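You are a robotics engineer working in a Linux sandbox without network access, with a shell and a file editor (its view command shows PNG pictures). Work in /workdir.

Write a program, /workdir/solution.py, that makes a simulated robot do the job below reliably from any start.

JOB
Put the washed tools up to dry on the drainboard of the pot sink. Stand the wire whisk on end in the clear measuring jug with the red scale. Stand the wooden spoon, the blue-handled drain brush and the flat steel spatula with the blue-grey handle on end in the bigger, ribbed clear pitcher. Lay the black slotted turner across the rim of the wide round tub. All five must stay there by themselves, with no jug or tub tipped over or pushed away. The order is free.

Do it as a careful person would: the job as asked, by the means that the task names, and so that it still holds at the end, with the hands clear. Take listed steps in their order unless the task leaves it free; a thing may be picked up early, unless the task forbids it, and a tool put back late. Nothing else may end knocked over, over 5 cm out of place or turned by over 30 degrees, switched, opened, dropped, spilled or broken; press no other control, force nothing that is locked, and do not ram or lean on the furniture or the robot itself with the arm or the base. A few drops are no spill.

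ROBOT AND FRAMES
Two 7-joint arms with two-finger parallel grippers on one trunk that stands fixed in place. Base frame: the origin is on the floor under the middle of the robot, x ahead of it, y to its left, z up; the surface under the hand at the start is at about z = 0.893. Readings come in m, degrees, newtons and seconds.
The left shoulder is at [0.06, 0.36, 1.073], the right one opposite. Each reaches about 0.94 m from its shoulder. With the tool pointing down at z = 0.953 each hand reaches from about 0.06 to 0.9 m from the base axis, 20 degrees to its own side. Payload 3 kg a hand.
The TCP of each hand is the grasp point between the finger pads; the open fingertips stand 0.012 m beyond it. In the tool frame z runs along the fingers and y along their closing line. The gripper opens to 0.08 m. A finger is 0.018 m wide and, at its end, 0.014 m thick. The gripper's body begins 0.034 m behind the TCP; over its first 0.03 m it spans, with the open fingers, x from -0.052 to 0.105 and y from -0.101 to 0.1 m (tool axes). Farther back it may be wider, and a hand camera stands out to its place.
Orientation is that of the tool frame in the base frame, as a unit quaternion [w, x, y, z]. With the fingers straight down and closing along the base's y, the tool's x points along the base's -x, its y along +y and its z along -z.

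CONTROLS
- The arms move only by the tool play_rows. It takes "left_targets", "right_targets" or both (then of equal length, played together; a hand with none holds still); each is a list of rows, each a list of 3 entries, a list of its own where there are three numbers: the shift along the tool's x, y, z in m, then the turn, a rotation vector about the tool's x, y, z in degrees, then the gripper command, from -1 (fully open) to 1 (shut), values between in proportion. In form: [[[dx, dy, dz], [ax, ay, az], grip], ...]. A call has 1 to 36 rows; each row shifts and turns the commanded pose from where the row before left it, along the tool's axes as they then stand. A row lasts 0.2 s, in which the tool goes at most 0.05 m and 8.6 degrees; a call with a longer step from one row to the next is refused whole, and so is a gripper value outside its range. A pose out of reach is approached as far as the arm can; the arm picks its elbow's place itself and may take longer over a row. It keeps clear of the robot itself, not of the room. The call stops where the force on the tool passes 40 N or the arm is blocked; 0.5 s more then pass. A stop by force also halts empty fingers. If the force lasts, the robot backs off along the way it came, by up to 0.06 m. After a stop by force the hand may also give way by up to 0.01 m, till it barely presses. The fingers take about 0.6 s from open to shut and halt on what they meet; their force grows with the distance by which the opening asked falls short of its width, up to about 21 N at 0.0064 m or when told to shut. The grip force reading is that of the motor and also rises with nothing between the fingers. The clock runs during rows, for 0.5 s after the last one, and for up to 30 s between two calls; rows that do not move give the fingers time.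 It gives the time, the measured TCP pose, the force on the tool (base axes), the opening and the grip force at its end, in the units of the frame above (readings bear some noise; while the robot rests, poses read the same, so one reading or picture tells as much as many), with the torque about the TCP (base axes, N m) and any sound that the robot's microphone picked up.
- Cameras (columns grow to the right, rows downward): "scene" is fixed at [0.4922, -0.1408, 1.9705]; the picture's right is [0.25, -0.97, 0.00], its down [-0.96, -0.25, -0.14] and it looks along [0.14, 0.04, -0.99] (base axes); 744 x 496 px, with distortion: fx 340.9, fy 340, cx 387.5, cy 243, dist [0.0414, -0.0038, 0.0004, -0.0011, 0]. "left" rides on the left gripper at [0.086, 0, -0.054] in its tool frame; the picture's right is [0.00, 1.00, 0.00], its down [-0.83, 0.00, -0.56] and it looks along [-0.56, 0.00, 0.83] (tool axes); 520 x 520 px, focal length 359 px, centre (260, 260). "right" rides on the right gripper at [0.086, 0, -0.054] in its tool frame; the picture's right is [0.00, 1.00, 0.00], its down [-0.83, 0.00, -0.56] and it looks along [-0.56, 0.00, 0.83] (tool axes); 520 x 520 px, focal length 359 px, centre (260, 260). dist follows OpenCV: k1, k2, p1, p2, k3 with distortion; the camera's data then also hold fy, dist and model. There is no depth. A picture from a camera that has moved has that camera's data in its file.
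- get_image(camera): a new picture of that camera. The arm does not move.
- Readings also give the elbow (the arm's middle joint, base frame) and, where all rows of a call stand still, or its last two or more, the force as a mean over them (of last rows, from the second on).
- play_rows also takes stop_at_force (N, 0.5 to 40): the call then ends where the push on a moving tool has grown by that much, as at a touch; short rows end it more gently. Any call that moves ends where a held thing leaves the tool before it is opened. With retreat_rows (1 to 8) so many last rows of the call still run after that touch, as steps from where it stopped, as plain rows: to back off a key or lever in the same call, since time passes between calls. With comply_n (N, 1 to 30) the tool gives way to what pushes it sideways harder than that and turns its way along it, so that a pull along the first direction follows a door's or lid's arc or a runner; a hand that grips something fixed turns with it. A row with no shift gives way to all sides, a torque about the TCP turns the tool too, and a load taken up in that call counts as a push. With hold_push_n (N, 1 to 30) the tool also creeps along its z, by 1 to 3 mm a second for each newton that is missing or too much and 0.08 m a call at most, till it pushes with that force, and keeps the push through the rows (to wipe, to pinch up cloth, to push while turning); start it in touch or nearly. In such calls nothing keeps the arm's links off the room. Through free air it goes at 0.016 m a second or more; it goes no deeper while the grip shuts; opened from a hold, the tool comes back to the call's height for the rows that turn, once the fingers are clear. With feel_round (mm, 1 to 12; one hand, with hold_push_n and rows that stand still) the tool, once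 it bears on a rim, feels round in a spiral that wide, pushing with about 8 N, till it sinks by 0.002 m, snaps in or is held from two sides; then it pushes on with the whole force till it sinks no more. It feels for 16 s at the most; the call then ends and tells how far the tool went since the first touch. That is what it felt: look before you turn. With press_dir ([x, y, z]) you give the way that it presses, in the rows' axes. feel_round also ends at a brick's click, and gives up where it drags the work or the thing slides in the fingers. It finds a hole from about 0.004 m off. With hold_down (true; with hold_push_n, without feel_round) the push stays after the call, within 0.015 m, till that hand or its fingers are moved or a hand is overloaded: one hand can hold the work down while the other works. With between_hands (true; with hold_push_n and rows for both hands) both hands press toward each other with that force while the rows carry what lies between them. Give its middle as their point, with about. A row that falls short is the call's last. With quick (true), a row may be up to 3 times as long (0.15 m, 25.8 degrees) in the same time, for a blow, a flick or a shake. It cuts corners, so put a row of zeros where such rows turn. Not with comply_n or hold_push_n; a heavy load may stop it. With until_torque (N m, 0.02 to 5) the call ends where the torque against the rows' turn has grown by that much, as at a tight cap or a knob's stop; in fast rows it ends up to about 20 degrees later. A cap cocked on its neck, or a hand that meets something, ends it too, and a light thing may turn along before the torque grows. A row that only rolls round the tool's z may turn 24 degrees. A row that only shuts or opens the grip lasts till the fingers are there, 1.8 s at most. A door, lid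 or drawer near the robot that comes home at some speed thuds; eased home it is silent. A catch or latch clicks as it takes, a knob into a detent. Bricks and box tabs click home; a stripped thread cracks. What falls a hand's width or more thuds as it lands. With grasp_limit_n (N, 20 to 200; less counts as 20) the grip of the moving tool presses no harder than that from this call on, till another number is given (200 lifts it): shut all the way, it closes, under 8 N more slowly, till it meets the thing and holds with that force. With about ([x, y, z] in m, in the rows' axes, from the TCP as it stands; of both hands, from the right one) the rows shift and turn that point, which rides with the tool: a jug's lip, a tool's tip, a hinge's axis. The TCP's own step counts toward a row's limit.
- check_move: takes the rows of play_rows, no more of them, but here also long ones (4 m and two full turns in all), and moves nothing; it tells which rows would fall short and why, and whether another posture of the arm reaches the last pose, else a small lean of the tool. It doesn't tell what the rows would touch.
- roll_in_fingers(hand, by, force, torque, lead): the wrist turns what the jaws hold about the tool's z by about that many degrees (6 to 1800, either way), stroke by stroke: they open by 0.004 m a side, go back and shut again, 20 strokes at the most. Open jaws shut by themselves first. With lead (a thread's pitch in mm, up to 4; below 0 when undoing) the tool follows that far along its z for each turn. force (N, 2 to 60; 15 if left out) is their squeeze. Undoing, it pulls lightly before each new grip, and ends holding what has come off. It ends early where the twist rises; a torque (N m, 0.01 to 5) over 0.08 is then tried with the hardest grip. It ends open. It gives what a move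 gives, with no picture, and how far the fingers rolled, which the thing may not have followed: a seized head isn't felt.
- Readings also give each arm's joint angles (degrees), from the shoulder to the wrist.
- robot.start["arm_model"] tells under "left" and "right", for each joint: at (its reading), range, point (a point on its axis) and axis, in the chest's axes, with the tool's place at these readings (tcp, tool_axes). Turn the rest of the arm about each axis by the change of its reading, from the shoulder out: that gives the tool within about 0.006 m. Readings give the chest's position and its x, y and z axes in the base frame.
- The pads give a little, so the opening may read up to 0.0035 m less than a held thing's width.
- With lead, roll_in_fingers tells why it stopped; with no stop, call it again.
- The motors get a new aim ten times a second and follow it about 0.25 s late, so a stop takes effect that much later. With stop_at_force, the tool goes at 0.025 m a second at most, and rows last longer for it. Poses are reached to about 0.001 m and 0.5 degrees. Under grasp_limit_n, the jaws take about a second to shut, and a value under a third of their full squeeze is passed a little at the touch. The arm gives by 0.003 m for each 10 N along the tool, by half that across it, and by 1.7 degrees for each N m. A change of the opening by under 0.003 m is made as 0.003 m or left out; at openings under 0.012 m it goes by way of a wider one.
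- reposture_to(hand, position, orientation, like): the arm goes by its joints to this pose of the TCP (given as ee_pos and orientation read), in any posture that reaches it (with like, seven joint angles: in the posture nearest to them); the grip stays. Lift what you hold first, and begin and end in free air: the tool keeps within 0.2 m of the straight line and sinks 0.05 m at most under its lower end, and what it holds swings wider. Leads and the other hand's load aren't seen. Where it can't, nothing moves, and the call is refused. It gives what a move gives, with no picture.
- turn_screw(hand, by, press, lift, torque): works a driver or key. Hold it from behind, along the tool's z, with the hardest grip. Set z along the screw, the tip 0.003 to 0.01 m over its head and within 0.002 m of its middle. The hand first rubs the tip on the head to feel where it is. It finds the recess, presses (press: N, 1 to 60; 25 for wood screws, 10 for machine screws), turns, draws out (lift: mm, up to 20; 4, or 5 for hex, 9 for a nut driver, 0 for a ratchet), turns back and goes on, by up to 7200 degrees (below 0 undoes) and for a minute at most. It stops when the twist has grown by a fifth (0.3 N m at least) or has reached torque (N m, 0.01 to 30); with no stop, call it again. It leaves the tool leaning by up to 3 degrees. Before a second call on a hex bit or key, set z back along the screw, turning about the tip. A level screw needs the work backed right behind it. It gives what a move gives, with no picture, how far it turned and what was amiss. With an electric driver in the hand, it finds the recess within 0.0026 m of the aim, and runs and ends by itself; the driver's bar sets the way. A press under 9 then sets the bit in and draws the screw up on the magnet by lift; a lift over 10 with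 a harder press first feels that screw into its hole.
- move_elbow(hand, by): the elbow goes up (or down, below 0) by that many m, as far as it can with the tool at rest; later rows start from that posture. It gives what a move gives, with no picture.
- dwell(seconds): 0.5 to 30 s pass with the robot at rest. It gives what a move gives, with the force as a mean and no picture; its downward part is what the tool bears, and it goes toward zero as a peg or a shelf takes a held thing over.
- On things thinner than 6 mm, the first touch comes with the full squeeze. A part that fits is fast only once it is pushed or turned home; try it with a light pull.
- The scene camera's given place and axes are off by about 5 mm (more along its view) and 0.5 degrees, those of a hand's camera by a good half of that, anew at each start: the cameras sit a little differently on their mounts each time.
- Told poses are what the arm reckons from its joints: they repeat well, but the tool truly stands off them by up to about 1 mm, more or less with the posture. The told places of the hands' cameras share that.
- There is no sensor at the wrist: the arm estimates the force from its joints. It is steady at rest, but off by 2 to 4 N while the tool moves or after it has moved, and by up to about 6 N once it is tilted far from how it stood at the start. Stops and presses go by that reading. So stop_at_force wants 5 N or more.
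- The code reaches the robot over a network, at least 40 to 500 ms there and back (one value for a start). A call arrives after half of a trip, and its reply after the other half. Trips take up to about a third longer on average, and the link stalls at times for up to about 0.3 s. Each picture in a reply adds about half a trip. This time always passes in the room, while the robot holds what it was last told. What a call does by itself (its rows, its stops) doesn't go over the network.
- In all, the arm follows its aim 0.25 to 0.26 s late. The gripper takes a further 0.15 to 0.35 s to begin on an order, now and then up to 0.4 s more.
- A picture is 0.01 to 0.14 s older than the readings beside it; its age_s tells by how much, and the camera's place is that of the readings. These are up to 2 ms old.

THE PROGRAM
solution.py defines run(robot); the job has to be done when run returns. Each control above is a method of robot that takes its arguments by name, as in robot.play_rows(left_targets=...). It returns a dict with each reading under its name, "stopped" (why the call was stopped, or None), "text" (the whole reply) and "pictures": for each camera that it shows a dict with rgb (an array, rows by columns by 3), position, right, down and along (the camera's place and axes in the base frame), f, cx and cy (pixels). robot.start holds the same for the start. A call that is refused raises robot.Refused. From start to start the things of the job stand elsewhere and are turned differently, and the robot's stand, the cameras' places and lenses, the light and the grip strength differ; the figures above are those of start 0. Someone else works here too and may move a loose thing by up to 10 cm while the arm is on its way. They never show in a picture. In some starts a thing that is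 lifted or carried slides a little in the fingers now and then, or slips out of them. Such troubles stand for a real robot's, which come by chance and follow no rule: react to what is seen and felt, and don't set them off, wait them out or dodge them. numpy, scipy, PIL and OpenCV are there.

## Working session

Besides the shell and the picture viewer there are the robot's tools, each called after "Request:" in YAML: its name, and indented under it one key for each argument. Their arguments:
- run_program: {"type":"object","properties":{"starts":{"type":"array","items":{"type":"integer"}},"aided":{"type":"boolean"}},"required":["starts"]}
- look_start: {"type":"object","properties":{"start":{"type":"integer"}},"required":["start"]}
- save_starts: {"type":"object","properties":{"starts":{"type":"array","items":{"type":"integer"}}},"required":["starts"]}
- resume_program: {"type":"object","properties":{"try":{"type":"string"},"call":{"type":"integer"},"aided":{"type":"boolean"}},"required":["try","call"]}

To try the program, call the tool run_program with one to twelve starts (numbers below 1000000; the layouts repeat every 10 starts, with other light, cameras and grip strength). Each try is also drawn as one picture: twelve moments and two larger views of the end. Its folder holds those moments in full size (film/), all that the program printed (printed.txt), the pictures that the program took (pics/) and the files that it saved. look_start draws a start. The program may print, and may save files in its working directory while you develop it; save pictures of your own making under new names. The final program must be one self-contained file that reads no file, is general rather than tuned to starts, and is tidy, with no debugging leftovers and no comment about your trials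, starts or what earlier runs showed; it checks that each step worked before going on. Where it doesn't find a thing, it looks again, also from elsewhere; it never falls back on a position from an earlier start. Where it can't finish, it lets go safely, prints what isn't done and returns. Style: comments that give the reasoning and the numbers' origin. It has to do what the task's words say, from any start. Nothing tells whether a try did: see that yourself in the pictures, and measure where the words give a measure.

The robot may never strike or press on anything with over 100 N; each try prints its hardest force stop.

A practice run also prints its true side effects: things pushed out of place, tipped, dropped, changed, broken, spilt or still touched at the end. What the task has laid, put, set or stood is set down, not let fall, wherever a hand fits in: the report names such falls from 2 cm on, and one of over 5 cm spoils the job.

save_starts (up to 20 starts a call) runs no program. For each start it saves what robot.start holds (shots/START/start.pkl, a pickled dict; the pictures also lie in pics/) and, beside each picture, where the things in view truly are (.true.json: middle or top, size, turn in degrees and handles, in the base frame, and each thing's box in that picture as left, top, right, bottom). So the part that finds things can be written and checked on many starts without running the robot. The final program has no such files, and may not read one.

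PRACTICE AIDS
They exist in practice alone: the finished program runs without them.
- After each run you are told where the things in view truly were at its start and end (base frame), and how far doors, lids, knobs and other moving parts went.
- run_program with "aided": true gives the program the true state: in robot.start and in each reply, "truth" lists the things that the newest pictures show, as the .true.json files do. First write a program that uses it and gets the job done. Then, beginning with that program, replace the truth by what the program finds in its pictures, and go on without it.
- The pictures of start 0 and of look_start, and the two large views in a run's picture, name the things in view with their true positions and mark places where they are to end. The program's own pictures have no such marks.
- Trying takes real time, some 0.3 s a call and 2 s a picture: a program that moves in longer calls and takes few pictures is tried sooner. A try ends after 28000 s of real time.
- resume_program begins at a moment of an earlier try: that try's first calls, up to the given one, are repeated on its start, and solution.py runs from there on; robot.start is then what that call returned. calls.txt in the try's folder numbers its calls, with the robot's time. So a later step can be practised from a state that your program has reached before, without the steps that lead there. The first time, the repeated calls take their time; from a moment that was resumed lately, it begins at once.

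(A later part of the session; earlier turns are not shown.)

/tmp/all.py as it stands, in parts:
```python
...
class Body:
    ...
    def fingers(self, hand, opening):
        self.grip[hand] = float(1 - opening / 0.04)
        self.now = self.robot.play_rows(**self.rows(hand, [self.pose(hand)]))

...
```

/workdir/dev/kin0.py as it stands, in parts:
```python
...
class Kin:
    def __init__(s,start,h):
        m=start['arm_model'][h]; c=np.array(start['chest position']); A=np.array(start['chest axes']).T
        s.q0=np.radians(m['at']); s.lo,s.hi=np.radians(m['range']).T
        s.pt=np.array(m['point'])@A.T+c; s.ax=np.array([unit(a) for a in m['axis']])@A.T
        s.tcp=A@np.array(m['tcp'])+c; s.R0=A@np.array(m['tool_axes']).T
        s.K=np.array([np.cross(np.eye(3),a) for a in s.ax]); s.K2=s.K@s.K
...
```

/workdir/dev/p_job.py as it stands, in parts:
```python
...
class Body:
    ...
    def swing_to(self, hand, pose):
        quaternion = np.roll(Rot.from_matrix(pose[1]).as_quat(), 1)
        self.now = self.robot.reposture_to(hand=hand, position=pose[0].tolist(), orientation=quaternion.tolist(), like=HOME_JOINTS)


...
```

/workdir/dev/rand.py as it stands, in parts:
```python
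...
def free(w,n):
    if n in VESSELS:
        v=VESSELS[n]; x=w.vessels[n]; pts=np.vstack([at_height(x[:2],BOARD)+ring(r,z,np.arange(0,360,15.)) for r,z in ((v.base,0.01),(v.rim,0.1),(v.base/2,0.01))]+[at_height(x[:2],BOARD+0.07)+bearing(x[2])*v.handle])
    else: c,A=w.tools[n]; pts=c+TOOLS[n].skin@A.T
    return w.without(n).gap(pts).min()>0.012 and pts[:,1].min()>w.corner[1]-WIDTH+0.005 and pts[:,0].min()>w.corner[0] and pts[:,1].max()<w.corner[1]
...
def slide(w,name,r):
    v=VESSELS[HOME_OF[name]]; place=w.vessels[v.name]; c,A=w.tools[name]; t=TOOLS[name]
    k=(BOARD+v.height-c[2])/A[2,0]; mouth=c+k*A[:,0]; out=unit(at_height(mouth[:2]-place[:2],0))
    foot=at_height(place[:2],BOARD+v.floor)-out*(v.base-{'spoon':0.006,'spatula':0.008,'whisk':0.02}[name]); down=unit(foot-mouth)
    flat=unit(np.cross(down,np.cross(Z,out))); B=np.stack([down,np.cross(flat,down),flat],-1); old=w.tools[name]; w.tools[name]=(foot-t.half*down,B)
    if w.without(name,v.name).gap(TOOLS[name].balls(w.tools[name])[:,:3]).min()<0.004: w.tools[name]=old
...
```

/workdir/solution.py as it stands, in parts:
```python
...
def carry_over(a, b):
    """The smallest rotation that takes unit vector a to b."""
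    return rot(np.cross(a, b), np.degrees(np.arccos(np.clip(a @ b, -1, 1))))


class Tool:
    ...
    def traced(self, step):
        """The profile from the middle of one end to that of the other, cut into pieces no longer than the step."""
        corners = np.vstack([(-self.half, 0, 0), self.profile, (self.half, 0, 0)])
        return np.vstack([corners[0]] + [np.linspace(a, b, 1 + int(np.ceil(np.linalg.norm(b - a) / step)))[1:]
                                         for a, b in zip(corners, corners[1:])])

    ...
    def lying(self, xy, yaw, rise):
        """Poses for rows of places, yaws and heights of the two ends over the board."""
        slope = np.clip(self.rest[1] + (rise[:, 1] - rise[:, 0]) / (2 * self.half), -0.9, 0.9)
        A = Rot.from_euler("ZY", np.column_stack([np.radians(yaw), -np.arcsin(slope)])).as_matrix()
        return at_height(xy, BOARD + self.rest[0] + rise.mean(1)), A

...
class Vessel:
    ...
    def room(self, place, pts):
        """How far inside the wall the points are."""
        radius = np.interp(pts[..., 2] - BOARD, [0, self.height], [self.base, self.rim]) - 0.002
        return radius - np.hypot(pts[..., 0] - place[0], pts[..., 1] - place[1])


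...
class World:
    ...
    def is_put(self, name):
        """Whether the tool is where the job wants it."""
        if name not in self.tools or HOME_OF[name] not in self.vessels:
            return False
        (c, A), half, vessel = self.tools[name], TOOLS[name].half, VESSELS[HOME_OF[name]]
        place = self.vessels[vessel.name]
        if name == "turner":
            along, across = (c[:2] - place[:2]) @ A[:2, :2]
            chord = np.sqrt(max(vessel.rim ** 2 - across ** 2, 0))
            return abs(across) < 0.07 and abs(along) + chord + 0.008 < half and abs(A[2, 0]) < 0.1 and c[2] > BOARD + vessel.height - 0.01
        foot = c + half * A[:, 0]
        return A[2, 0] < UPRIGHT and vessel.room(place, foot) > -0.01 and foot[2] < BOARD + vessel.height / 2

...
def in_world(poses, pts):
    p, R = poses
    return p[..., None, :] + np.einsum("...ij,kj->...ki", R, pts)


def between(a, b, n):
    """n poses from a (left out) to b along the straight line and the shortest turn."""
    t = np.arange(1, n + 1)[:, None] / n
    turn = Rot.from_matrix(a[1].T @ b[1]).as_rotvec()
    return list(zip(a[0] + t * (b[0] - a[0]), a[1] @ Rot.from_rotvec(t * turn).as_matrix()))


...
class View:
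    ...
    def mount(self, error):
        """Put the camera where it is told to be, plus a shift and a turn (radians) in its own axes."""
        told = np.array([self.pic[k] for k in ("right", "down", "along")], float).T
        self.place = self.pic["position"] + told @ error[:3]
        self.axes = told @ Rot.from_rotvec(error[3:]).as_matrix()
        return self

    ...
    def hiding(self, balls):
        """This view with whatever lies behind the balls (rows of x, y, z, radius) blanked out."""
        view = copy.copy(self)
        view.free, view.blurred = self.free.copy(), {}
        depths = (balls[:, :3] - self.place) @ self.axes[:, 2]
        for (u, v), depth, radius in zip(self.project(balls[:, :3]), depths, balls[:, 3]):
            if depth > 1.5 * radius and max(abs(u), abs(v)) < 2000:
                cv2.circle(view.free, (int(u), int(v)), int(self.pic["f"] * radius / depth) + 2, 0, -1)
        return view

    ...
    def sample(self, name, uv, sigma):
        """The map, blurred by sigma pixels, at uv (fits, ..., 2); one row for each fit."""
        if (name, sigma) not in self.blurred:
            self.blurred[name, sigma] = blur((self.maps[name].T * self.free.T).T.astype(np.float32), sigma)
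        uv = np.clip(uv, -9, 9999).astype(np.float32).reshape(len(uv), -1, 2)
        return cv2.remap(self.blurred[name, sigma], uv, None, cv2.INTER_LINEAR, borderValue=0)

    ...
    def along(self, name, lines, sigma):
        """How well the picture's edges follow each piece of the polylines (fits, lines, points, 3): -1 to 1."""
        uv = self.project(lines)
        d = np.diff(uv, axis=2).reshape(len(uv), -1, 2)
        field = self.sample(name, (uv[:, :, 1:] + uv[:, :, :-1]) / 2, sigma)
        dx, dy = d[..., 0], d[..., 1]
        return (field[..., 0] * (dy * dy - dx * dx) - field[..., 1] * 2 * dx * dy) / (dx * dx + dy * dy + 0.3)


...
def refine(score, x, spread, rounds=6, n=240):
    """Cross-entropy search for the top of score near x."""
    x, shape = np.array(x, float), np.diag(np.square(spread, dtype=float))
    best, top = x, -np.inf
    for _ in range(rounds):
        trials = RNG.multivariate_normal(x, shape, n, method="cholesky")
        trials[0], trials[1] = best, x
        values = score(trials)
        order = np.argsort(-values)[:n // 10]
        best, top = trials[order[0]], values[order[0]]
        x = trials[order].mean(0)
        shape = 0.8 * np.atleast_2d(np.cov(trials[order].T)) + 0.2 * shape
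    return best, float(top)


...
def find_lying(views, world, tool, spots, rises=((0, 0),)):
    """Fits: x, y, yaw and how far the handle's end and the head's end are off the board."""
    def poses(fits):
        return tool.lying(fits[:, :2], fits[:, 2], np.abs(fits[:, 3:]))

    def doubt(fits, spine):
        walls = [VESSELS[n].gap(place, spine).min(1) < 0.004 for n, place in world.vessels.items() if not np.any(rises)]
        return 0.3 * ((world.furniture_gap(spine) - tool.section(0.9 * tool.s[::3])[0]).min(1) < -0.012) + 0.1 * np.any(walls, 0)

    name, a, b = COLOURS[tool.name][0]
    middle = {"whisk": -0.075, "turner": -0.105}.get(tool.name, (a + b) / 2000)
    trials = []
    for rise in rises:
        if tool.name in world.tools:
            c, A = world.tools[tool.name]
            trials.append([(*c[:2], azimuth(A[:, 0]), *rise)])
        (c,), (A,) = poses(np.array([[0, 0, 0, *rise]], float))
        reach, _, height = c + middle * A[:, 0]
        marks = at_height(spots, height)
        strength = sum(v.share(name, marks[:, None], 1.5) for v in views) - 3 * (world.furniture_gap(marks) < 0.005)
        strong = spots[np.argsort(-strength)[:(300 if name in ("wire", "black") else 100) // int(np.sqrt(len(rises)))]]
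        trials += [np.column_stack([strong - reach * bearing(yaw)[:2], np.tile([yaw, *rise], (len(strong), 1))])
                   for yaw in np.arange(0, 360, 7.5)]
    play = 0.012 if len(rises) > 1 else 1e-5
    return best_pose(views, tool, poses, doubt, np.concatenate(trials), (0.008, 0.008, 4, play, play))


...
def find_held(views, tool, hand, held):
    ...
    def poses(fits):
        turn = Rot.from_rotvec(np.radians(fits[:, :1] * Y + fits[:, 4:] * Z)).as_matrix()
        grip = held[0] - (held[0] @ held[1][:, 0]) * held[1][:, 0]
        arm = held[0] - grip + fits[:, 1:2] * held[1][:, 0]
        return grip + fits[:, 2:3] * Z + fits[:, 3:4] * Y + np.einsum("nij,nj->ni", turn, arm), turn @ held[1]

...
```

```bash
cd /workdir; rm -rf /tmp/dev_bak3; cp -r dev /tmp/dev_bak3
cat > dev/p_geom.py <<'E'
"""Put five washed tools up to dry: the whisk in the jug; spoon, brush and spatula in the pitcher; the turner on the tub.

The cameras give no depth, but the shapes are known and everything rests on the drainboard, so each thing is found by
fitting its shape to the pictures of all three cameras at once. For each tool the program then
  1. chooses arm, grasp and way together, so that the tool can also be set down without touching anything else;
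  2. looks again from just above the handle, grasps it from above and checks the opening;
  3. measures how it sits in the fingers, lowers it until it touches, leans it on the rim and only then lets go;
  4. draws back and finds everything anew. Whatever is not in its place yet, or no longer, is taken next.

Lengths are in m and angles in degrees unless noted. A pose is (position, rotation matrix) in the base frame.
"""
import copy
import itertools
from types import SimpleNamespace as Record

import cv2
import numpy as np
from scipy.spatial.transform import Rotation as Rot


# ======================================================================================================================
# Geometry
# ======================================================================================================================

X, Y, Z = np.eye(3)
DOWN = np.diag([-1.0, 1.0, -1.0])   # the hand's axes with the fingers straight down, closing along the base's y


def unit(v):
    v = np.asarray(v, float)
    return v / np.maximum(np.linalg.norm(v, axis=-1, keepdims=True), 1e-12)


def rot(axis, degrees):
    return Rot.from_rotvec(unit(axis) * np.radians(degrees)).as_matrix()


def bearing(degrees):
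    """The level unit vector with this azimuth."""
    a = np.radians(degrees)
    return np.stack([np.cos(a), np.sin(a), np.zeros_like(a)], -1)


def azimuth(v):
    return float(np.degrees(np.arctan2(v[1], v[0])))


def wrap(degrees):
    return (degrees + 180.0) % 360.0 - 180.0


def ramp(x, low, high):
    return np.clip((x - low) / (high - low), 0, 1)


def carry_over(a, b):
    """The smallest rotation that takes unit vector a to b."""
    return rot(np.cross(a, b), np.degrees(np.arccos(np.clip(a @ b, -1, 1))))


def segment_gap(pts, a, b):
    """Each point's distance from the segment between a and b."""
    d = b - a
    t = np.clip((pts - a) @ d / (d @ d), 0, 1)
    return np.linalg.norm(pts - a - t[..., None] * d, axis=-1)


def grid(*ranges):
    return np.stack(np.meshgrid(*ranges, indexing="ij"), -1).reshape(-1, len(ranges))


def disc(radius, step):
    spots = grid(*[step * np.arange(-(radius // step), radius // step + 1)] * 2)
    return spots[np.hypot(*spots.T) <= radius]


def ring(radius, z, degrees):
    return np.asarray(radius)[..., None] * bearing(degrees) + np.asarray(z)[..., None] * Z


def at_height(xy, z):
    return np.concatenate([xy, np.broadcast_to(z, np.shape(xy)[:-1])[..., None]], -1)


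def shifted(pose, by):
    return pose[0] + by, pose[1]


def in_world(poses, pts):
    """Points that are given in a pose's own frame, in the base frame; for one pose or a batch."""
    p, R = poses
    return p[..., None, :] + np.einsum("...ij,kj->...ki", R, pts)


def in_hand(hand, pose):
    return hand[1].T @ (pose[0] - hand[0]), hand[1].T @ pose[1]


def out_of_hand(hand, held):
    return hand[0] + hand[1] @ held[0], hand[1] @ held[1]


def apart(a, b):
    """The distance and the angle between two poses."""
    return np.linalg.norm(b[0] - a[0]), np.degrees(Rot.from_matrix(a[1].T @ b[1]).magnitude())


def between(a, b, n):
    """n poses from a (left out) to b along the straight line and the shortest turn."""
    t = np.arange(1, n + 1)[:, None] / n
    turn = Rot.from_matrix(a[1].T @ b[1]).as_rotvec()
    return list(zip(a[0] + t * (b[0] - a[0]), a[1] @ Rot.from_rotvec(t * turn).as_matrix()))


def chain(start, *legs):
    """The path from the start through the legs, each of them (pose, number of steps)."""
    path = []
    for pose, n in legs:
        path += between(path[-1] if path else start, pose, n)
    return path


def stack(paths):
    return np.array([[p for p, _ in path] for path in paths]), np.array([[R for _, R in path] for path in paths])


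# ======================================================================================================================
# The things. Their sizes are measured off them; where they are is always taken from the pictures.
# ======================================================================================================================

BOARD = 0.893                           # the drainboard's top, as the task gives it
RAIL_HEIGHT, RAIL_RADIUS = 0.927, 0.015  # the rolled rim along its front and its left side
DEPTH, WIDTH = 0.692, 0.612             # from the front rail to the backsplash; from the left rail to the sink
SPLASH_TOP = 1.07                       # above this the backsplash slopes back to the wall, 0.05 behind it
UPRIGHT = -0.7                          # a tool is on end if its x points down by this much: within 45 degrees


class Tool:
    """A tool's shape in its own frame: x runs from the handle's end to the head's, y across its flat side.

    profile: rows of x, half width and half thickness, in mm.
    bulge:   how far before its axis a close camera sees its edge, in half thicknesses; the squarer, the more.
    rest:    as it lies on the board, the height of its middle (mm) and the slope of its x (mm per m).
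    grip:    places on x (mm) for the fingers, the best first: on the handle, near the weight so that it does not
             swivel, yet so far from the head that the hand stays above the vessel's rim.
    """

    def __init__(self, name, profile, bulge, rest, grip):
        self.name, self.bulge = name, bulge
        self.profile, self.rest, self.grip = (np.array(mm, float) / 1000 for mm in (profile, rest, grip))
        self.half = self.profile[-1, 0]
        self.s = np.linspace(-self.half, self.half, 31)
        w, t = self.section(self.s)
        a = np.linspace(0, 2 * np.pi, 8, endpoint=False)
        rings = np.stack([self.s[:, None] + 0 * a, w[:, None] * np.cos(a), t[:, None] * np.sin(a)], -1)
        self.skin = rings.reshape(-1, 3)            # points on its surface, about 0.01 apart along it
        self.head = rings[15 + np.argmax(w[15:])]   # the widest ring of them
        self.outline = self.traced(0.018)

    def traced(self, step):
        """The profile from the middle of one end to that of the other, cut into pieces no longer than the step."""
        corners = np.vstack([(-self.half, 0, 0), self.profile, (self.half, 0, 0)])
        return np.vstack([corners[0]] + [np.linspace(a, b, 1 + int(np.ceil(np.linalg.norm(b - a) / step)))[1:]
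                                         for a, b in zip(corners, corners[1:])])

    def section(self, s):
        """Half width and half thickness at x = s."""
        return [np.interp(s, self.profile[:, 0], self.profile[:, k]) for k in (1, 2)]

    def lying(self, xy, yaw, rise):
        """Poses for rows of places, yaws and heights of the two ends over the board."""
        slope = np.clip(self.rest[1] + (rise[:, 1] - rise[:, 0]) / (2 * self.half), -0.9, 0.9)
        A = Rot.from_euler("ZY", np.column_stack([np.radians(yaw), -np.arcsin(slope)])).as_matrix()
        return at_height(xy, BOARD + self.rest[0] + rise.mean(1)), A

    def balls(self, pose):
        """Rows of x, y, z and radius that cover the tool at this pose."""
        s = np.linspace(-self.half, self.half, 61)[1:-1]
        radii = np.minimum(self.section(s)[0], self.half - abs(s) + 0.01)
        return np.column_stack([pose[0] + s[:, None] * pose[1][:, 0], radii])


TOOLS = {tool.name: tool for tool in (
    Tool("whisk", bulge=0.15, rest=(20, 72), grip=(-70, -85, -100, -55, -35), profile=[
        (-144, 2, 5), (-131, 2, 5), (-130, 6, 6), (-126, 10.2, 10.2), (-19, 10.2, 10.2), (-18, 6, 6), (20, 11, 11),
        (60, 22, 22), (95, 27, 27), (120, 24, 24), (137, 14, 14), (144, 3, 3)]),
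    Tool("spoon", bulge=0.4, rest=(7, 15), grip=(-92, -105, -120, -30, 20), profile=[
        (-150, 3, 3), (-146, 5.7, 5.7), (-140, 6.3, 6.3), (-80, 6.2, 6.2), (-10, 5.6, 5.6), (64, 5.1, 5), (75, 15, 5),
        (90, 22, 6), (107, 24, 6), (125, 22, 6), (140, 15, 5), (150, 4, 3)]),
    Tool("brush", bulge=0.3, rest=(15, 0), grip=(-80, -95, -115, -35, 15), profile=[
        (-160, 14.5, 14.5), (74, 14.5, 14.5), (75, 6, 6), (109, 6, 6), (110, 14.5, 14.5), (160, 14.5, 14.5)]),
    Tool("spatula", bulge=0.85, rest=(5, -16), grip=(-66, -85, -110, -50, 0), profile=[
        (-177, 12.6, 6), (-38, 12.6, 6), (-37, 5.8, 2), (108, 5.8, 2), (109, 23.5, 2), (177, 23.5, 2)]),
    Tool("turner", bulge=0.4, rest=(10, 0), grip=(-62, -80, -100, -20, 20), profile=[
        (-164, 4, 4), (-158, 11.6, 7), (-130, 12.3, 8), (-112, 11.9, 8), (-70, 9.6, 7), (-47, 8.7, 7), (-46, 4.5, 4),
        (64, 4.4, 4), (65, 18, 2), (92, 35, 2), (155, 38, 2), (163, 30, 2)]))}


class Vessel:
    """A cone with a wall 0.004 thick. Its place is (x, y, the handle's azimuth).

    base and rim are radii, floor is the bottom's thickness, and handle is how far that reaches from the axis.
    """

    def __init__(self, name, base, rim, height, floor, handle):
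        self.name, self.base, self.rim, self.height, self.floor, self.handle = name, base, rim, height, floor, handle

    def gap(self, place, pts):
        """Each point's distance from the wall and from an upright capsule that fills the handle's loop."""
        r = np.hypot(pts[..., 0] - place[0], pts[..., 1] - place[1]) - self.base
        z = pts[..., 2] - BOARD
        dr = self.rim - self.base
        t = np.clip((r * dr + z * self.height) / (dr ** 2 + self.height ** 2), 0, 1)
        wall = np.hypot(r - t * dr, z - t * self.height) - 0.002
        if not self.handle:
            return wall
        a = at_height(place[:2], BOARD) + bearing(place[2]) * (self.handle - 0.028)
        return np.minimum(wall, segment_gap(pts, a + 0.05 * Z, a + (self.height - 0.03) * Z) - 0.028)

    def room(self, place, pts):
        """How far inside the wall the points are."""
        radius = np.interp(pts[..., 2] - BOARD, [0, self.height], [self.base, self.rim]) - 0.002
        return radius - np.hypot(pts[..., 0] - place[0], pts[..., 1] - place[1])


VESSELS = {vessel.name: vessel for vessel in (
    Vessel("tub", base=0.098, rim=0.115, height=0.108, floor=0.007, handle=0),
    Vessel("jug", base=0.040, rim=0.054, height=0.135, floor=0.004, handle=0.107),
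    Vessel("pitcher", base=0.052, rim=0.062, height=0.167, floor=0.004, handle=0.128))}
HOME_OF = {"whisk": "jug", "spoon": "pitcher", "brush": "pitcher", "spatula": "pitcher", "turner": "tub"}


class World:
    """What is known of where things are."""

    def __init__(self):
        self.corner = None      # x, y where the middles of the front and left rails meet
        self.vessels = {}       # name: place
        self.tools = {}         # name: pose
        self.robot = []         # capsules (end, end, radius) round the parts of the robot that stand still

    def without(self, *names):
        rest = copy.copy(self)
        rest.vessels = {n: place for n, place in self.vessels.items() if n not in names}
        rest.tools = {n: pose for n, pose in self.tools.items() if n not in names}
        return rest

    def is_put(self, name):
        """Whether the tool is where the job wants it."""
        if name not in self.tools or HOME_OF[name] not in self.vessels:
            return False
        (c, A), half, vessel = self.tools[name], TOOLS[name].half, VESSELS[HOME_OF[name]]
        place = self.vessels[vessel.name]
        if name == "turner":
            # Level at the rim's height, well over the mouth, and with both ends beyond the rim.
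            along, across = (c[:2] - place[:2]) @ A[:2, :2]
            chord = np.sqrt(max(vessel.rim ** 2 - across ** 2, 0))
            return (abs(A[2, 0]) < 0.1 and c[2] > BOARD + vessel.height - 0.01
                    and abs(across) < 0.07 and abs(along) + chord + 0.008 < half)
        foot = c + half * A[:, 0]
        return A[2, 0] < UPRIGHT and vessel.room(place, foot) > -0.01 and foot[2] < BOARD + vessel.height / 2

    @property
    def put(self):
        return set(filter(self.is_put, self.tools))

    def spots(self, step, margin):
        """A grid over the board. On the sink's side there is no rail, so things may stand out a little there."""
        x, y = self.corner
        return grid(np.arange(x + margin, x + DEPTH - margin, step),
                    np.arange(y - WIDTH + margin - 0.02, y - margin, step))

    def furniture_gap(self, pts):
        """Each point's distance from the rails, the walls under them and the backsplash."""
        corner = at_height(self.corner, RAIL_HEIGHT)
        raised = np.maximum(pts, (-np.inf, -np.inf, RAIL_HEIGHT))
        front, left = (segment_gap(raised, corner, corner + run) for run in (-2 * Y, DEPTH * X))
        back = corner[0] + DEPTH - pts[..., 0] + np.clip(pts[..., 2] - SPLASH_TOP, 0, 0.05)
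        return np.minimum(np.minimum(front, left) - RAIL_RADIUS, back)

    def tool_gap(self, name, pts):
        tool, (c, A) = TOOLS[name], self.tools[name]
        local = (pts - c) @ A
        s = np.clip(local[..., 0], -tool.half, tool.half)
        w, t = tool.section(s)
        side = np.hypot(np.maximum(np.abs(local[..., 1]) - (w - t).clip(0), 0), local[..., 2]) - t
        return np.hypot(np.maximum(side, 0), local[..., 0] - s) + np.minimum(side, 0)

    def gap(self, pts):
        """Each point's distance from the nearest thing, the board's top left aside."""
        gaps = [self.furniture_gap(pts)] + [self.tool_gap(name, pts) for name in self.tools]
        gaps += [VESSELS[name].gap(place, pts) for name, place in self.vessels.items()]
        gaps += [segment_gap(pts, a, b) - radius for a, b, radius in self.robot]
        return np.min(gaps, 0)
E
cat > dev/p_arm.py <<'E'


# ======================================================================================================================
# The robot's own shape and reach
# ======================================================================================================================

HANDS = ("right", "left")
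SHOULDERS = {"left": np.array([0.06, 0.36, 1.073]), "right": np.array([0.06, -0.36, 1.073])}
REACH = 0.935                           # just under the 0.94 that an arm reaches from its shoulder
CAMERA = np.array([0.086, 0, -0.054])   # a hand camera's place in the tool frame
CAMERA_TILT = 34.2                      # the angle between its view and the fingers

# Balls (x, y, z, radius) in the tool frame that fill the gripper's given outline and what is seen of it farther back.
HAND = np.array(
    [(x, y, -0.051, 0.017) for x in (-0.010, 0.010) for y in np.linspace(-0.085, 0.085, 8)]     # the body's front
    + [(0, y, -0.078, 0.031) for y in np.linspace(-0.072, 0.072, 5)]                            # the body
    + [(-0.040, 0, z, 0.020) for z in (-0.056, -0.076)]                                         # its plug
    + [(0.093, 0, -0.070, 0.022), (0.060, 0, -0.088, 0.016)]                                    # camera and bracket
    + [(0, 0, z, 0.050) for z in (-0.135, -0.18, -0.22, -0.255)]                                # the wrist
    + [(-0.055, y, -0.14, 0.030) for y in (-0.055, 0.055)])                                     # the lug on it


def hand_balls(opening):
    """HAND and the two fingers, which are 0.018 wide, end 0.012 beyond the TCP and thicken toward the body."""
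    finger = ((0.007, 0.003, 0.009), (0.009, -0.010, 0.010), (0.016, -0.025, 0.012))
    return np.vstack([HAND, [(0, side * (opening / 2 + y), z, r) for side in (-1, 1) for y, z, r in finger]])


def other(hand):
    return HANDS[hand == "right"]


def looking(camera, target):
    """The hand's pose with which its camera is at this place and looks at the target."""
    ray = unit(np.subtract(target, camera))
    R = rot(Z, azimuth(ray)) @ rot(Y, CAMERA_TILT - np.degrees(np.arccos(-ray[2]))) @ DOWN
    return camera - R @ CAMERA, R


class Arm:
    """The robot's arm model (joints in radians), to rate hundreds of paths before the robot is asked about one."""

    LINK_RADII = np.array([0.055, 0.06, 0.06, 0.06, 0.06, 0.065, 0.075])    # of link_balls, from wrist to elbow

    def __init__(self, start, side):
        model = start["arm_model"][side]
        chest, axes = np.array(start["chest position"]), np.array(start["chest axes"])
        self.side = side
        self.q0 = np.radians(model["at"])
        self.low, self.high = np.radians(model["range"]).T
        self.low[3] = np.radians(29)    # with less bend in the elbow the arm is stretched and loses its reach again
        self.points = np.array(model["point"]) @ axes + chest
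        self.axes = unit(model["axis"]) @ axes
        self.tcp = np.array(model["tcp"]) @ axes + chest
        self.R0 = Rot.from_matrix((np.array(model["tool_axes"]) @ axes).T).as_matrix()
        self.K = np.array([np.cross(np.eye(3), a) for a in self.axes])

    def forward(self, q):
        """For rows of joint angles: the TCP, the tool's axes, and each joint's point and axis."""
        d = (q - self.q0)[:, :, None, None]
        turns = np.eye(3) + np.sin(d) * self.K + (1 - np.cos(d)) * (self.K @ self.K)
        R, t = np.broadcast_to(np.eye(3), (len(q), 3, 3)), 0
        points, axes = [], []
        for i in range(7):
            points.append(R @ self.points[i] + t)
            axes.append(R @ self.axes[i])
            R = R @ turns[:, i]
            t = points[-1] - R @ self.points[i]
        return R @ self.tcp + t, R @ self.R0, np.stack(points, 1), np.stack(axes, 1)

    def follow(self, q, p, R):
        """Follow a batch of paths, p (paths, steps, 3) and R, from the joints q by damped least squares.

        Returns the joints, each path's least room to a joint limit (-90 if it is missed by 0.004) and the link balls.
        A radian of turn counts as 0.3 m, about the hand's length.
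        """
        q = np.tile(q, (len(p), 1))
        steps, miss = [], np.zeros(len(p))
        for k in range(p.shape[1]):
            for _ in range(3):
                tcp, turn, points, axes = self.forward(q)
                twist = Rot.from_matrix(R[:, k] @ turn.transpose(0, 2, 1)).as_rotvec()
                error = np.concatenate([p[:, k] - tcp, 0.3 * twist], 1)
                Jt = np.concatenate([np.cross(axes, tcp[:, None] - points), 0.3 * axes], 2)
                dq = (Jt @ np.linalg.solve(Jt.transpose(0, 2, 1) @ Jt + 1e-4 * np.eye(6), error[..., None]))[..., 0]
                q = q + dq * np.minimum(1, 0.3 / np.abs(dq).max(1, keepdims=True).clip(1e-9))
            miss = np.maximum(miss, np.linalg.norm(error, axis=1))
            steps.append((q, self.link_balls(points, axes)))
        q, links = (np.stack(part, 1) for part in zip(*steps))
        room = np.degrees(np.minimum(q - self.low, self.high - q).min((1, 2)))
        return q, np.where(miss < 0.004, room, -90.0), links

    def link_balls(self, points, axes):
        """The middles of balls along the forearm, which swings out to one side before the wrist."""
        elbow, wrist, across = points[:, 3], points[:, 5], axes[:, 5] * (1 if self.side == "right" else -1)
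        return np.stack([wrist + share * (elbow - wrist) + out * across for share, out in
                         ((0, -0.02), (0, 0.065), (0.25, 0.05), (0.4, 0), (0.6, 0), (0.8, 0), (1, 0))], -2)
E
cat > dev/p_see.py <<'E'


# ======================================================================================================================
# Seeing. A "fit" is a row of numbers that gives a thing's pose; its score tells how well the pictures bear it out.
# ======================================================================================================================

RNG = np.random.default_rng(0)

# How far a camera may sit off its told place (three shifts in m, three turns in radians), as the task gives it.
MOUNT_PLAY = {"scene": (0.005, 0.005, 0.010, 0.009, 0.009, 0.009),
              "left": (0.003, 0.003, 0.004, 0.005, 0.005, 0.005),
              "right": (0.003, 0.003, 0.004, 0.005, 0.005, 0.005)}

# Each tool's colours (maps of View) with the stretches of its x, in mm, that have them.
COLOURS = {"whisk": [("wire", -130, 140)], "spoon": [("wood", -150, 150)], "spatula": [("slate", -177, -37)],
           "brush": [("navy", -160, 75), ("bristle", 110, 160)], "turner": [("black", -164, 163)]}
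# The whisk's wires and the turner's slots: their stretch of x in mm, and where they run, in half widths.
INNER_EDGES = {"whisk": (-125, 130, (-0.55, 0, 0.55)), "turner": (102, 145, (-0.5, -0.17, 0.17, 0.5))}
# The handles' middle lines, as (radius, height) in mm.
HANDLES = {"pitcher": [(68, 153), (95, 152), (112, 135), (119, 100), (115, 70), (100, 42), (75, 28), (60, 28)],
           "jug": [(58, 113), (72, 115), (85, 114), (96, 100), (99, 80), (100, 60), (100, 45), (100, 28)]}


def blur(image, sigma):
    return cv2.GaussianBlur(image, (0, 0), sigma)


def feature_maps(rgb, near):
    """Maps of colours (0 to 1) and of edges. All come from logarithms, so the light's strength drops out."""
    log = np.log(blur(rgb.astype(np.float32), 0.8) + 12)
    grey = log.mean(2)

    # Most of the picture is grey steel, so the median of what is neither dark nor glaring is the colour cast.
    warm, green = log[..., 0] - log[..., 2], log[..., 1] - (log[..., 0] + log[..., 2]) / 2
    steel = (grey > np.percentile(grey, 35)) & (grey < max(5.5, np.percentile(grey, 60)))
    warm, green = warm - np.median(warm[steel]), green - np.median(green[steel])

    # Edges are vectors of twice the gradient's angle, so that it does not matter which side is the brighter.
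    # Clear plastic shows only just above the picture's grain ("faint"); the tools' edges count from 4 % a pixel.
    gx, gy = (cv2.Sobel(blur(log, 0.6), cv2.CV_32F, *d) / 8 for d in ((1, 0), (0, 1)))
    lx, ly = gx.mean(2), gy.mean(2)
    grain = np.percentile(np.hypot(lx, ly), 30)
    faint = np.dstack([lx * lx - ly * ly, 2 * lx * ly]) / (lx * lx + ly * ly + (2.5 * grain) ** 2)[..., None]
    power = (gx * gx + gy * gy).mean(2)
    bold = np.dstack([(gx * gx - gy * gy).mean(2), 2 * (gx * gy).mean(2)]) / (power + 0.04 ** 2)[..., None]

    # Each colour's ramp lies between the steel's value (0) and the thing's own. "Black" is darker than what
    # surrounds it, and "wire" is fine detail; both are without hue.
    around = cv2.morphologyEx(grey, cv2.MORPH_CLOSE, np.ones((41, 41), np.uint8))
    ridges = blur(np.abs(grey - blur(grey, 1.3)), 1.0)
    plain = 1 - ramp(np.abs(warm - 0.02), 0.09, 0.18)
    maps = {"free": np.ones_like(grey), "faint": faint, "bold": bold,
            "wood": ramp(warm, 0.10, 0.30) * ramp(green, -0.06, -0.01) * (1 - 0.6 * ramp(warm, 0.85, 1.05)),
            "bristle": ramp(warm, 0.3, 0.8) * ramp(green, -0.06, -0.01),
            "navy": ramp(-warm, 0.15, 0.30),
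            "slate": ramp(-warm, 0.06, 0.13) * (1 - ramp(-warm, 0.26, 0.36)),
            "black": ramp(around - grey, 0.15, 0.40) * plain,
            "wire": ramp(ridges - 2 * np.percentile(ridges, 30), 0.002, 0.016) * plain,
            "red": ramp(blur(-green, 1.5), 0.03, 0.09) * ramp(blur(warm, 1.5), 0.02, 0.10)}
    if near:
        # From close by, a round handle's shading is a broad gradient; only the gradient's crests are outlines.
        crests = cv2.Canny((1000 * gx).astype(np.int16), (1000 * gy).astype(np.int16), 8, 20, L2gradient=True) > 0
        maps["crest"] = bold * (crests * (power + 0.04 ** 2) / (power + 0.015 ** 2))[..., None]
    return maps


class View:
    """One picture with its camera. It is "near" if that camera rides on the hand that is at the tool."""

    def __init__(self, camera, picture, near=False):
        self.camera, self.pic, self.near = camera, picture, near
        self.maps = feature_maps(picture["rgb"], near)
        self.free = self.maps["free"]   # 0 where something known blocks the sight
        self.blurred = {}
        self.mount(np.zeros(6))

    def mount(self, error):
        """Put the camera where it is told to be, plus a shift and a turn (radians) in its own axes."""
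        told = np.array([self.pic[k] for k in ("right", "down", "along")], float).T
        self.place = self.pic["position"] + told @ error[:3]
        self.axes = told @ Rot.from_rotvec(error[3:]).as_matrix()
        return self

    def shrunk(self, times):
        picture = {**self.pic, **{k: self.pic[k] / times for k in ("f", "fy", "cx", "cy") if k in self.pic}}
        picture["rgb"], free = (cv2.resize(image, None, fx=1 / times, fy=1 / times, interpolation=cv2.INTER_AREA)
                                for image in (self.pic["rgb"], self.free))
        view = View(self.camera, picture, self.near)
        view.place, view.axes, view.free = self.place, self.axes, free
        return view

    def hiding(self, balls):
        """This view with whatever lies behind the balls (rows of x, y, z, radius) blanked out."""
        view = copy.copy(self)
        view.free, view.blurred = self.free.copy(), {}
        depths = (balls[:, :3] - self.place) @ self.axes[:, 2]
        for (u, v), depth, radius in zip(self.project(balls[:, :3]), depths, balls[:, 3]):
            if depth > 1.5 * radius and max(abs(u), abs(v)) < 2000:
                cv2.circle(view.free, (int(u), int(v)), int(self.pic["f"] * radius / depth) + 2, 0, -1)
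        return view

    def project(self, pts):
        local = ((pts - self.place).reshape(-1, 3) @ self.axes).astype(np.float32)
        depth = np.maximum(local[:, 2], 0.01)
        x, y, pic = local[:, 0] / depth, local[:, 1] / depth, self.pic
        if pic.get("dist") is not None:
            k1, k2, p1, p2, k3 = map(float, pic["dist"])
            r2 = np.minimum(x * x + y * y, 3)   # far outside the picture the polynomial would fold back into it
            gain = 1 + r2 * (k1 + r2 * (k2 + r2 * k3))
            x, y = (x * gain + 2 * p1 * x * y + p2 * (r2 + 2 * x * x),
                    y * gain + p1 * (r2 + 2 * y * y) + 2 * p2 * x * y)
        # The centre is told from the picture's corner, while pixels are counted from the first one's middle.
        uv = np.stack([x * pic["f"] + (pic["cx"] - 0.5), y * pic.get("fy", pic["f"]) + (pic["cy"] - 0.5)], -1)
        return uv.reshape(*pts.shape[:-1], 2)

    def sample(self, name, uv, sigma):
        """The map, blurred by sigma pixels, at uv (fits, ..., 2); one row for each fit."""
        if (name, sigma) not in self.blurred:
            self.blurred[name, sigma] = blur((self.maps[name].T * self.free.T).T.astype(np.float32), sigma)
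        uv = np.clip(uv, -9, 9999).astype(np.float32).reshape(len(uv), -1, 2)
        return cv2.remap(self.blurred[name, sigma], uv, None, cv2.INTER_LINEAR, borderValue=0)

    def share(self, name, pts, sigma):
        """The map's mean over each fit's points."""
        return self.sample(name, self.project(pts), sigma).mean(1)

    def along(self, name, lines, sigma):
        """How well the picture's edges follow each piece of the polylines (fits, lines, points, 3): -1 to 1."""
        uv = self.project(lines)
        d = np.diff(uv, axis=2).reshape(len(uv), -1, 2)
        field = self.sample(name, (uv[:, :, 1:] + uv[:, :, :-1]) / 2, sigma)
        dx, dy = d[..., 0], d[..., 1]
        return (field[..., 0] * (dy * dy - dx * dx) - field[..., 1] * 2 * dx * dy) / (dx * dx + dy * dy + 0.3)


def far(views):
    return [view for view in views if not view.near]


def coarse(views):
    """The views with the near one, which is four times as close, brought to the others' scale."""
    return [view.shrunk(4) if view.near else view for view in views]


def behind(views, world, names):
    """The views with these tools blanked out, so that their edges are not taken for something else's."""
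    balls = [TOOLS[name].balls(world.tools[name]) for name in names if name in world.tools]
    return [view.hiding(np.vstack(balls)) for view in views] if balls else views


def per_view(total, seen, views):
    """A score's mean over the views, in which a hidden or cut-off part counts only a quarter against the fit."""
    return total / (0.75 * seen + 0.25 * len(views))


def peaks(score, fits, scale, count):
    """The best few of the fits that differ from each other by more than the scale."""
    values = np.concatenate([score(fits[k:k + 3000]) for k in range(0, len(fits), 3000)])
    found = []
    while len(found) < count and values.max() > -np.inf:
        found.append(fits[np.argmax(values)])
        values[(np.abs(fits - found[-1]) < scale).all(1)] = -np.inf
    return found


def refine(score, x, spread, rounds, n):
    """The best fit near x and its score. Each round draws n fits from the spread of the last round's best tenth."""
    x, shape = np.array(x, float), np.diag(np.square(spread, dtype=float))
    best, top = x, -np.inf
    for _ in range(rounds):
        fits = RNG.multivariate_normal(x, shape, n, method="cholesky")
        fits[0], fits[1] = best, x
        values = score(fits)
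        order = np.argsort(-values)[:n // 10]
        best, top = fits[order[0]], values[order[0]]
        x = fits[order].mean(0)
        shape = 0.8 * np.cov(fits[order].T) + 0.2 * shape
    return best, float(top)


def polish(score, x, spread, rounds=3, n=140):
    """Refine on blurred maps, which draw a fit in from some pixels off, and then on sharp ones."""
    x, _ = refine(lambda f: score(f, 2.0), x, spread, rounds, n)
    return refine(lambda f: score(f, 1.0), x, np.multiply(spread, 0.4), rounds + 1, n)


def find_corner(views):
    """The drainboard's corner, by both sides of each rail, the backsplash's top and the sink's edge; and its score."""
    pieces = [((0, -0.05, RAIL_HEIGHT), -0.5 * Y, side * RAIL_RADIUS) for side in (-1, 1)]
    pieces += [((0.05, 0, RAIL_HEIGHT), 0.55 * X, side * RAIL_RADIUS) for side in (-1, 1)]
    pieces += [((DEPTH, -0.05, SPLASH_TOP - 0.005), -0.5 * Y, 0), ((0.05, -WIDTH, BOARD), 0.53 * X, 0)]

    def score(xy):
        total = 0
        for view in views:
            lines = []
            for offset, run, out in pieces:
                a = at_height(xy, 0) + offset
                a = a + out * unit(np.cross(run, a - view.place))
                lines.append(a[:, None] + np.linspace(0, 1, 16)[:, None] * run)
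            total += view.along("bold", np.stack(lines, 1), 1.2).mean(1) / len(views)
        return total

    # The grid covers every stand from which the arms could work on the board.
    rough, = peaks(score, grid(np.arange(0.05, 0.5, 0.006), np.arange(0, 0.6, 0.006)), 0.03, 1)
    return refine(score, rough, (0.005, 0.005), 3, 240)


def vessel_score(views, vessel, fits, sigma):
    """Fits: x, y and, if it is to count, the handle's azimuth.

    Rim, foot and the two sides give up to 1. The handle, the pitcher's 16 ribs and the jug's red scale, which is a
    quarter turn from its handle, add to that; they give the azimuth and tell jug and pitcher apart.
    """
    origin = at_height(fits[:, :2], BOARD)[:, None, None]
    turn = np.linspace(0, 360, 33)
    circles = origin + np.stack([ring(vessel.rim + 0.001, vessel.height, turn),
                                 ring(vessel.base - 0.001, vessel.floor, turn)])
    flare = (vessel.rim - vessel.base) / vessel.height
    total = seen = 0
    for view in views:
        seen += view.share("free", circles[:, :, ::3], 1.0)
        dx, dy, dz = (view.place - origin[:, 0, 0]).T
        to_tangent = np.arccos(np.clip((vessel.base + flare * dz) / np.hypot(dx, dy), 0, 1))
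        sides = np.degrees(np.arctan2(dy, dx)[:, None] + to_tangent[:, None] * (-1, 1))
        z = np.linspace(0.01, vessel.height - 0.01, 7)
        walls = origin + ring(vessel.base + flare * z, z, sides[..., None] + 0 * z)
        total += 0.75 * view.along("faint", circles, sigma).mean(1) + 0.25 * view.along("faint", walls, sigma).mean(1)
        if fits.shape[1] < 3 or not vessel.handle:
            continue
        yaw = fits[:, 2, None, None]
        r, z = np.array(HANDLES[vessel.name]).T / 1000
        total += 0.25 * view.along("faint", origin + ring(r, z, yaw + 0 * z), 2.0).mean(1)
        if vessel.name == "pitcher":
            z = np.linspace(0.025, 0.13, 4)
            ribs = origin + ring(vessel.base + flare * z + 0.001, z, yaw + np.arange(0, 360, 22.5)[:, None] + 0 * z)
            total += 0.6 * view.along("faint", ribs, sigma).mean(1)
        z = np.linspace(0.035, 0.118, 5)
        scale = origin + ring(0.040 + 0.11 * z, z, yaw + np.array([-110, -97, -84])[:, None] + 0 * z)
        total += (0.4 if vessel.name == "jug" else -0.2) * view.share("red", scale, 1.5)
    return per_view(total, seen, views)


def find_vessel(views, vessel, spots, known=None):
    """The vessel's best place and its score: first by the round parts alone, then all round for the handle."""
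    def score(sigma):
        return lambda fits: vessel_score(views, vessel, fits, sigma)

    seeds = [] if known is None else [known]
    for xy in peaks(score(2.0), spots, 0.02, 6):
        xy, _ = refine(score(1.2), xy, (0.004, 0.004), 2, 80)
        turns = np.column_stack([np.tile(xy, (120, 1)), np.arange(0, 360, 3)])
        seeds.append(turns[np.argmax(score(1.2)(turns))])
    return max((refine(score(1.0), seed, (0.003, 0.003, 3), 3, 100) for seed in seeds), key=lambda found: found[1])


def tool_view_score(view, tool, c, A, sigma):
    """For the poses c (fits, 3), A (fits, 3, 3): the outline gives up to 0.5, the colour 0.5, inner edges 0.15."""
    upright = A[:, 2, 0] < UPRIGHT
    normal = np.cross(A[:, :, 0], unit(c - view.place))
    across = unit(normal)
    flat, thick = ((across * A[:, :, k]).sum(1, keepdims=True) for k in (1, 2))
    pixel = np.linalg.norm(c - view.place, axis=1, keepdims=True) / view.pic["f"]

    def lines(s, w, t, shares, extra=0.0):
        """Lines along the tool, at these shares of the half width that this camera sees."""
        half = np.hypot(w * flat, t * thick) + extra
        spine = c[:, None] + s[:, None] * A[:, None, :, 0]
        return np.stack([spine + (k * half)[..., None] * across[:, None] for k in shares], 1)

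    lengths = np.tile(np.linalg.norm(np.diff(tool.outline, axis=0), axis=1).clip(0.004), 2)
    score = 0.5 * view.along("bold", lines(*tool.outline.T, (-1, 1)), sigma) @ lengths / lengths.sum()

    # Rails and seams are as straight and shiny as a tool, but their edges run on beyond its ends.
    girth = np.full(5, 0.012)
    onward = [lines(end * (tool.half + np.linspace(0.008, 0.08, 5)), girth, girth, (-1, 0, 1)) for end in (-1, 1)]
    score -= 0.7 * ~upright * view.along("bold", np.concatenate(onward, 1), sigma).clip(0).mean(1)

    if tool.name in INNER_EDGES:
        a, b, shares = INNER_EDGES[tool.name]
        s = np.linspace(a, b, (b - a) // 20 + 2) / 1000
        score += 0.15 * view.along("bold", lines(s, *tool.section(s), shares), sigma).mean(1)

    # A colour has to be on the tool, and not beside or beyond it. Any bright line looks like wire, but fills only
    # one side of the whisk's balloon, so there the poorest lane counts.
    coloured = sum(b - a for _, a, b in COLOURS[tool.name])
    for name, a, b in COLOURS[tool.name]:
        s = np.linspace(a + 4, b - 4, 14) / 1000
        ends = np.array([a - 16, a - 8, b + 8, b + 16]) / 1000
        lanes = ((-0.8,), (0,), (0.8,)) if name == "wire" else ((-0.5, 0.5),)
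        inside = np.min([view.share(name, lines(s, *tool.section(s), lane), sigma) for lane in lanes], 0)
        beside = view.share(name, lines(s, *tool.section(s), (-1, 1), 0.002 + 3 * pixel), sigma)
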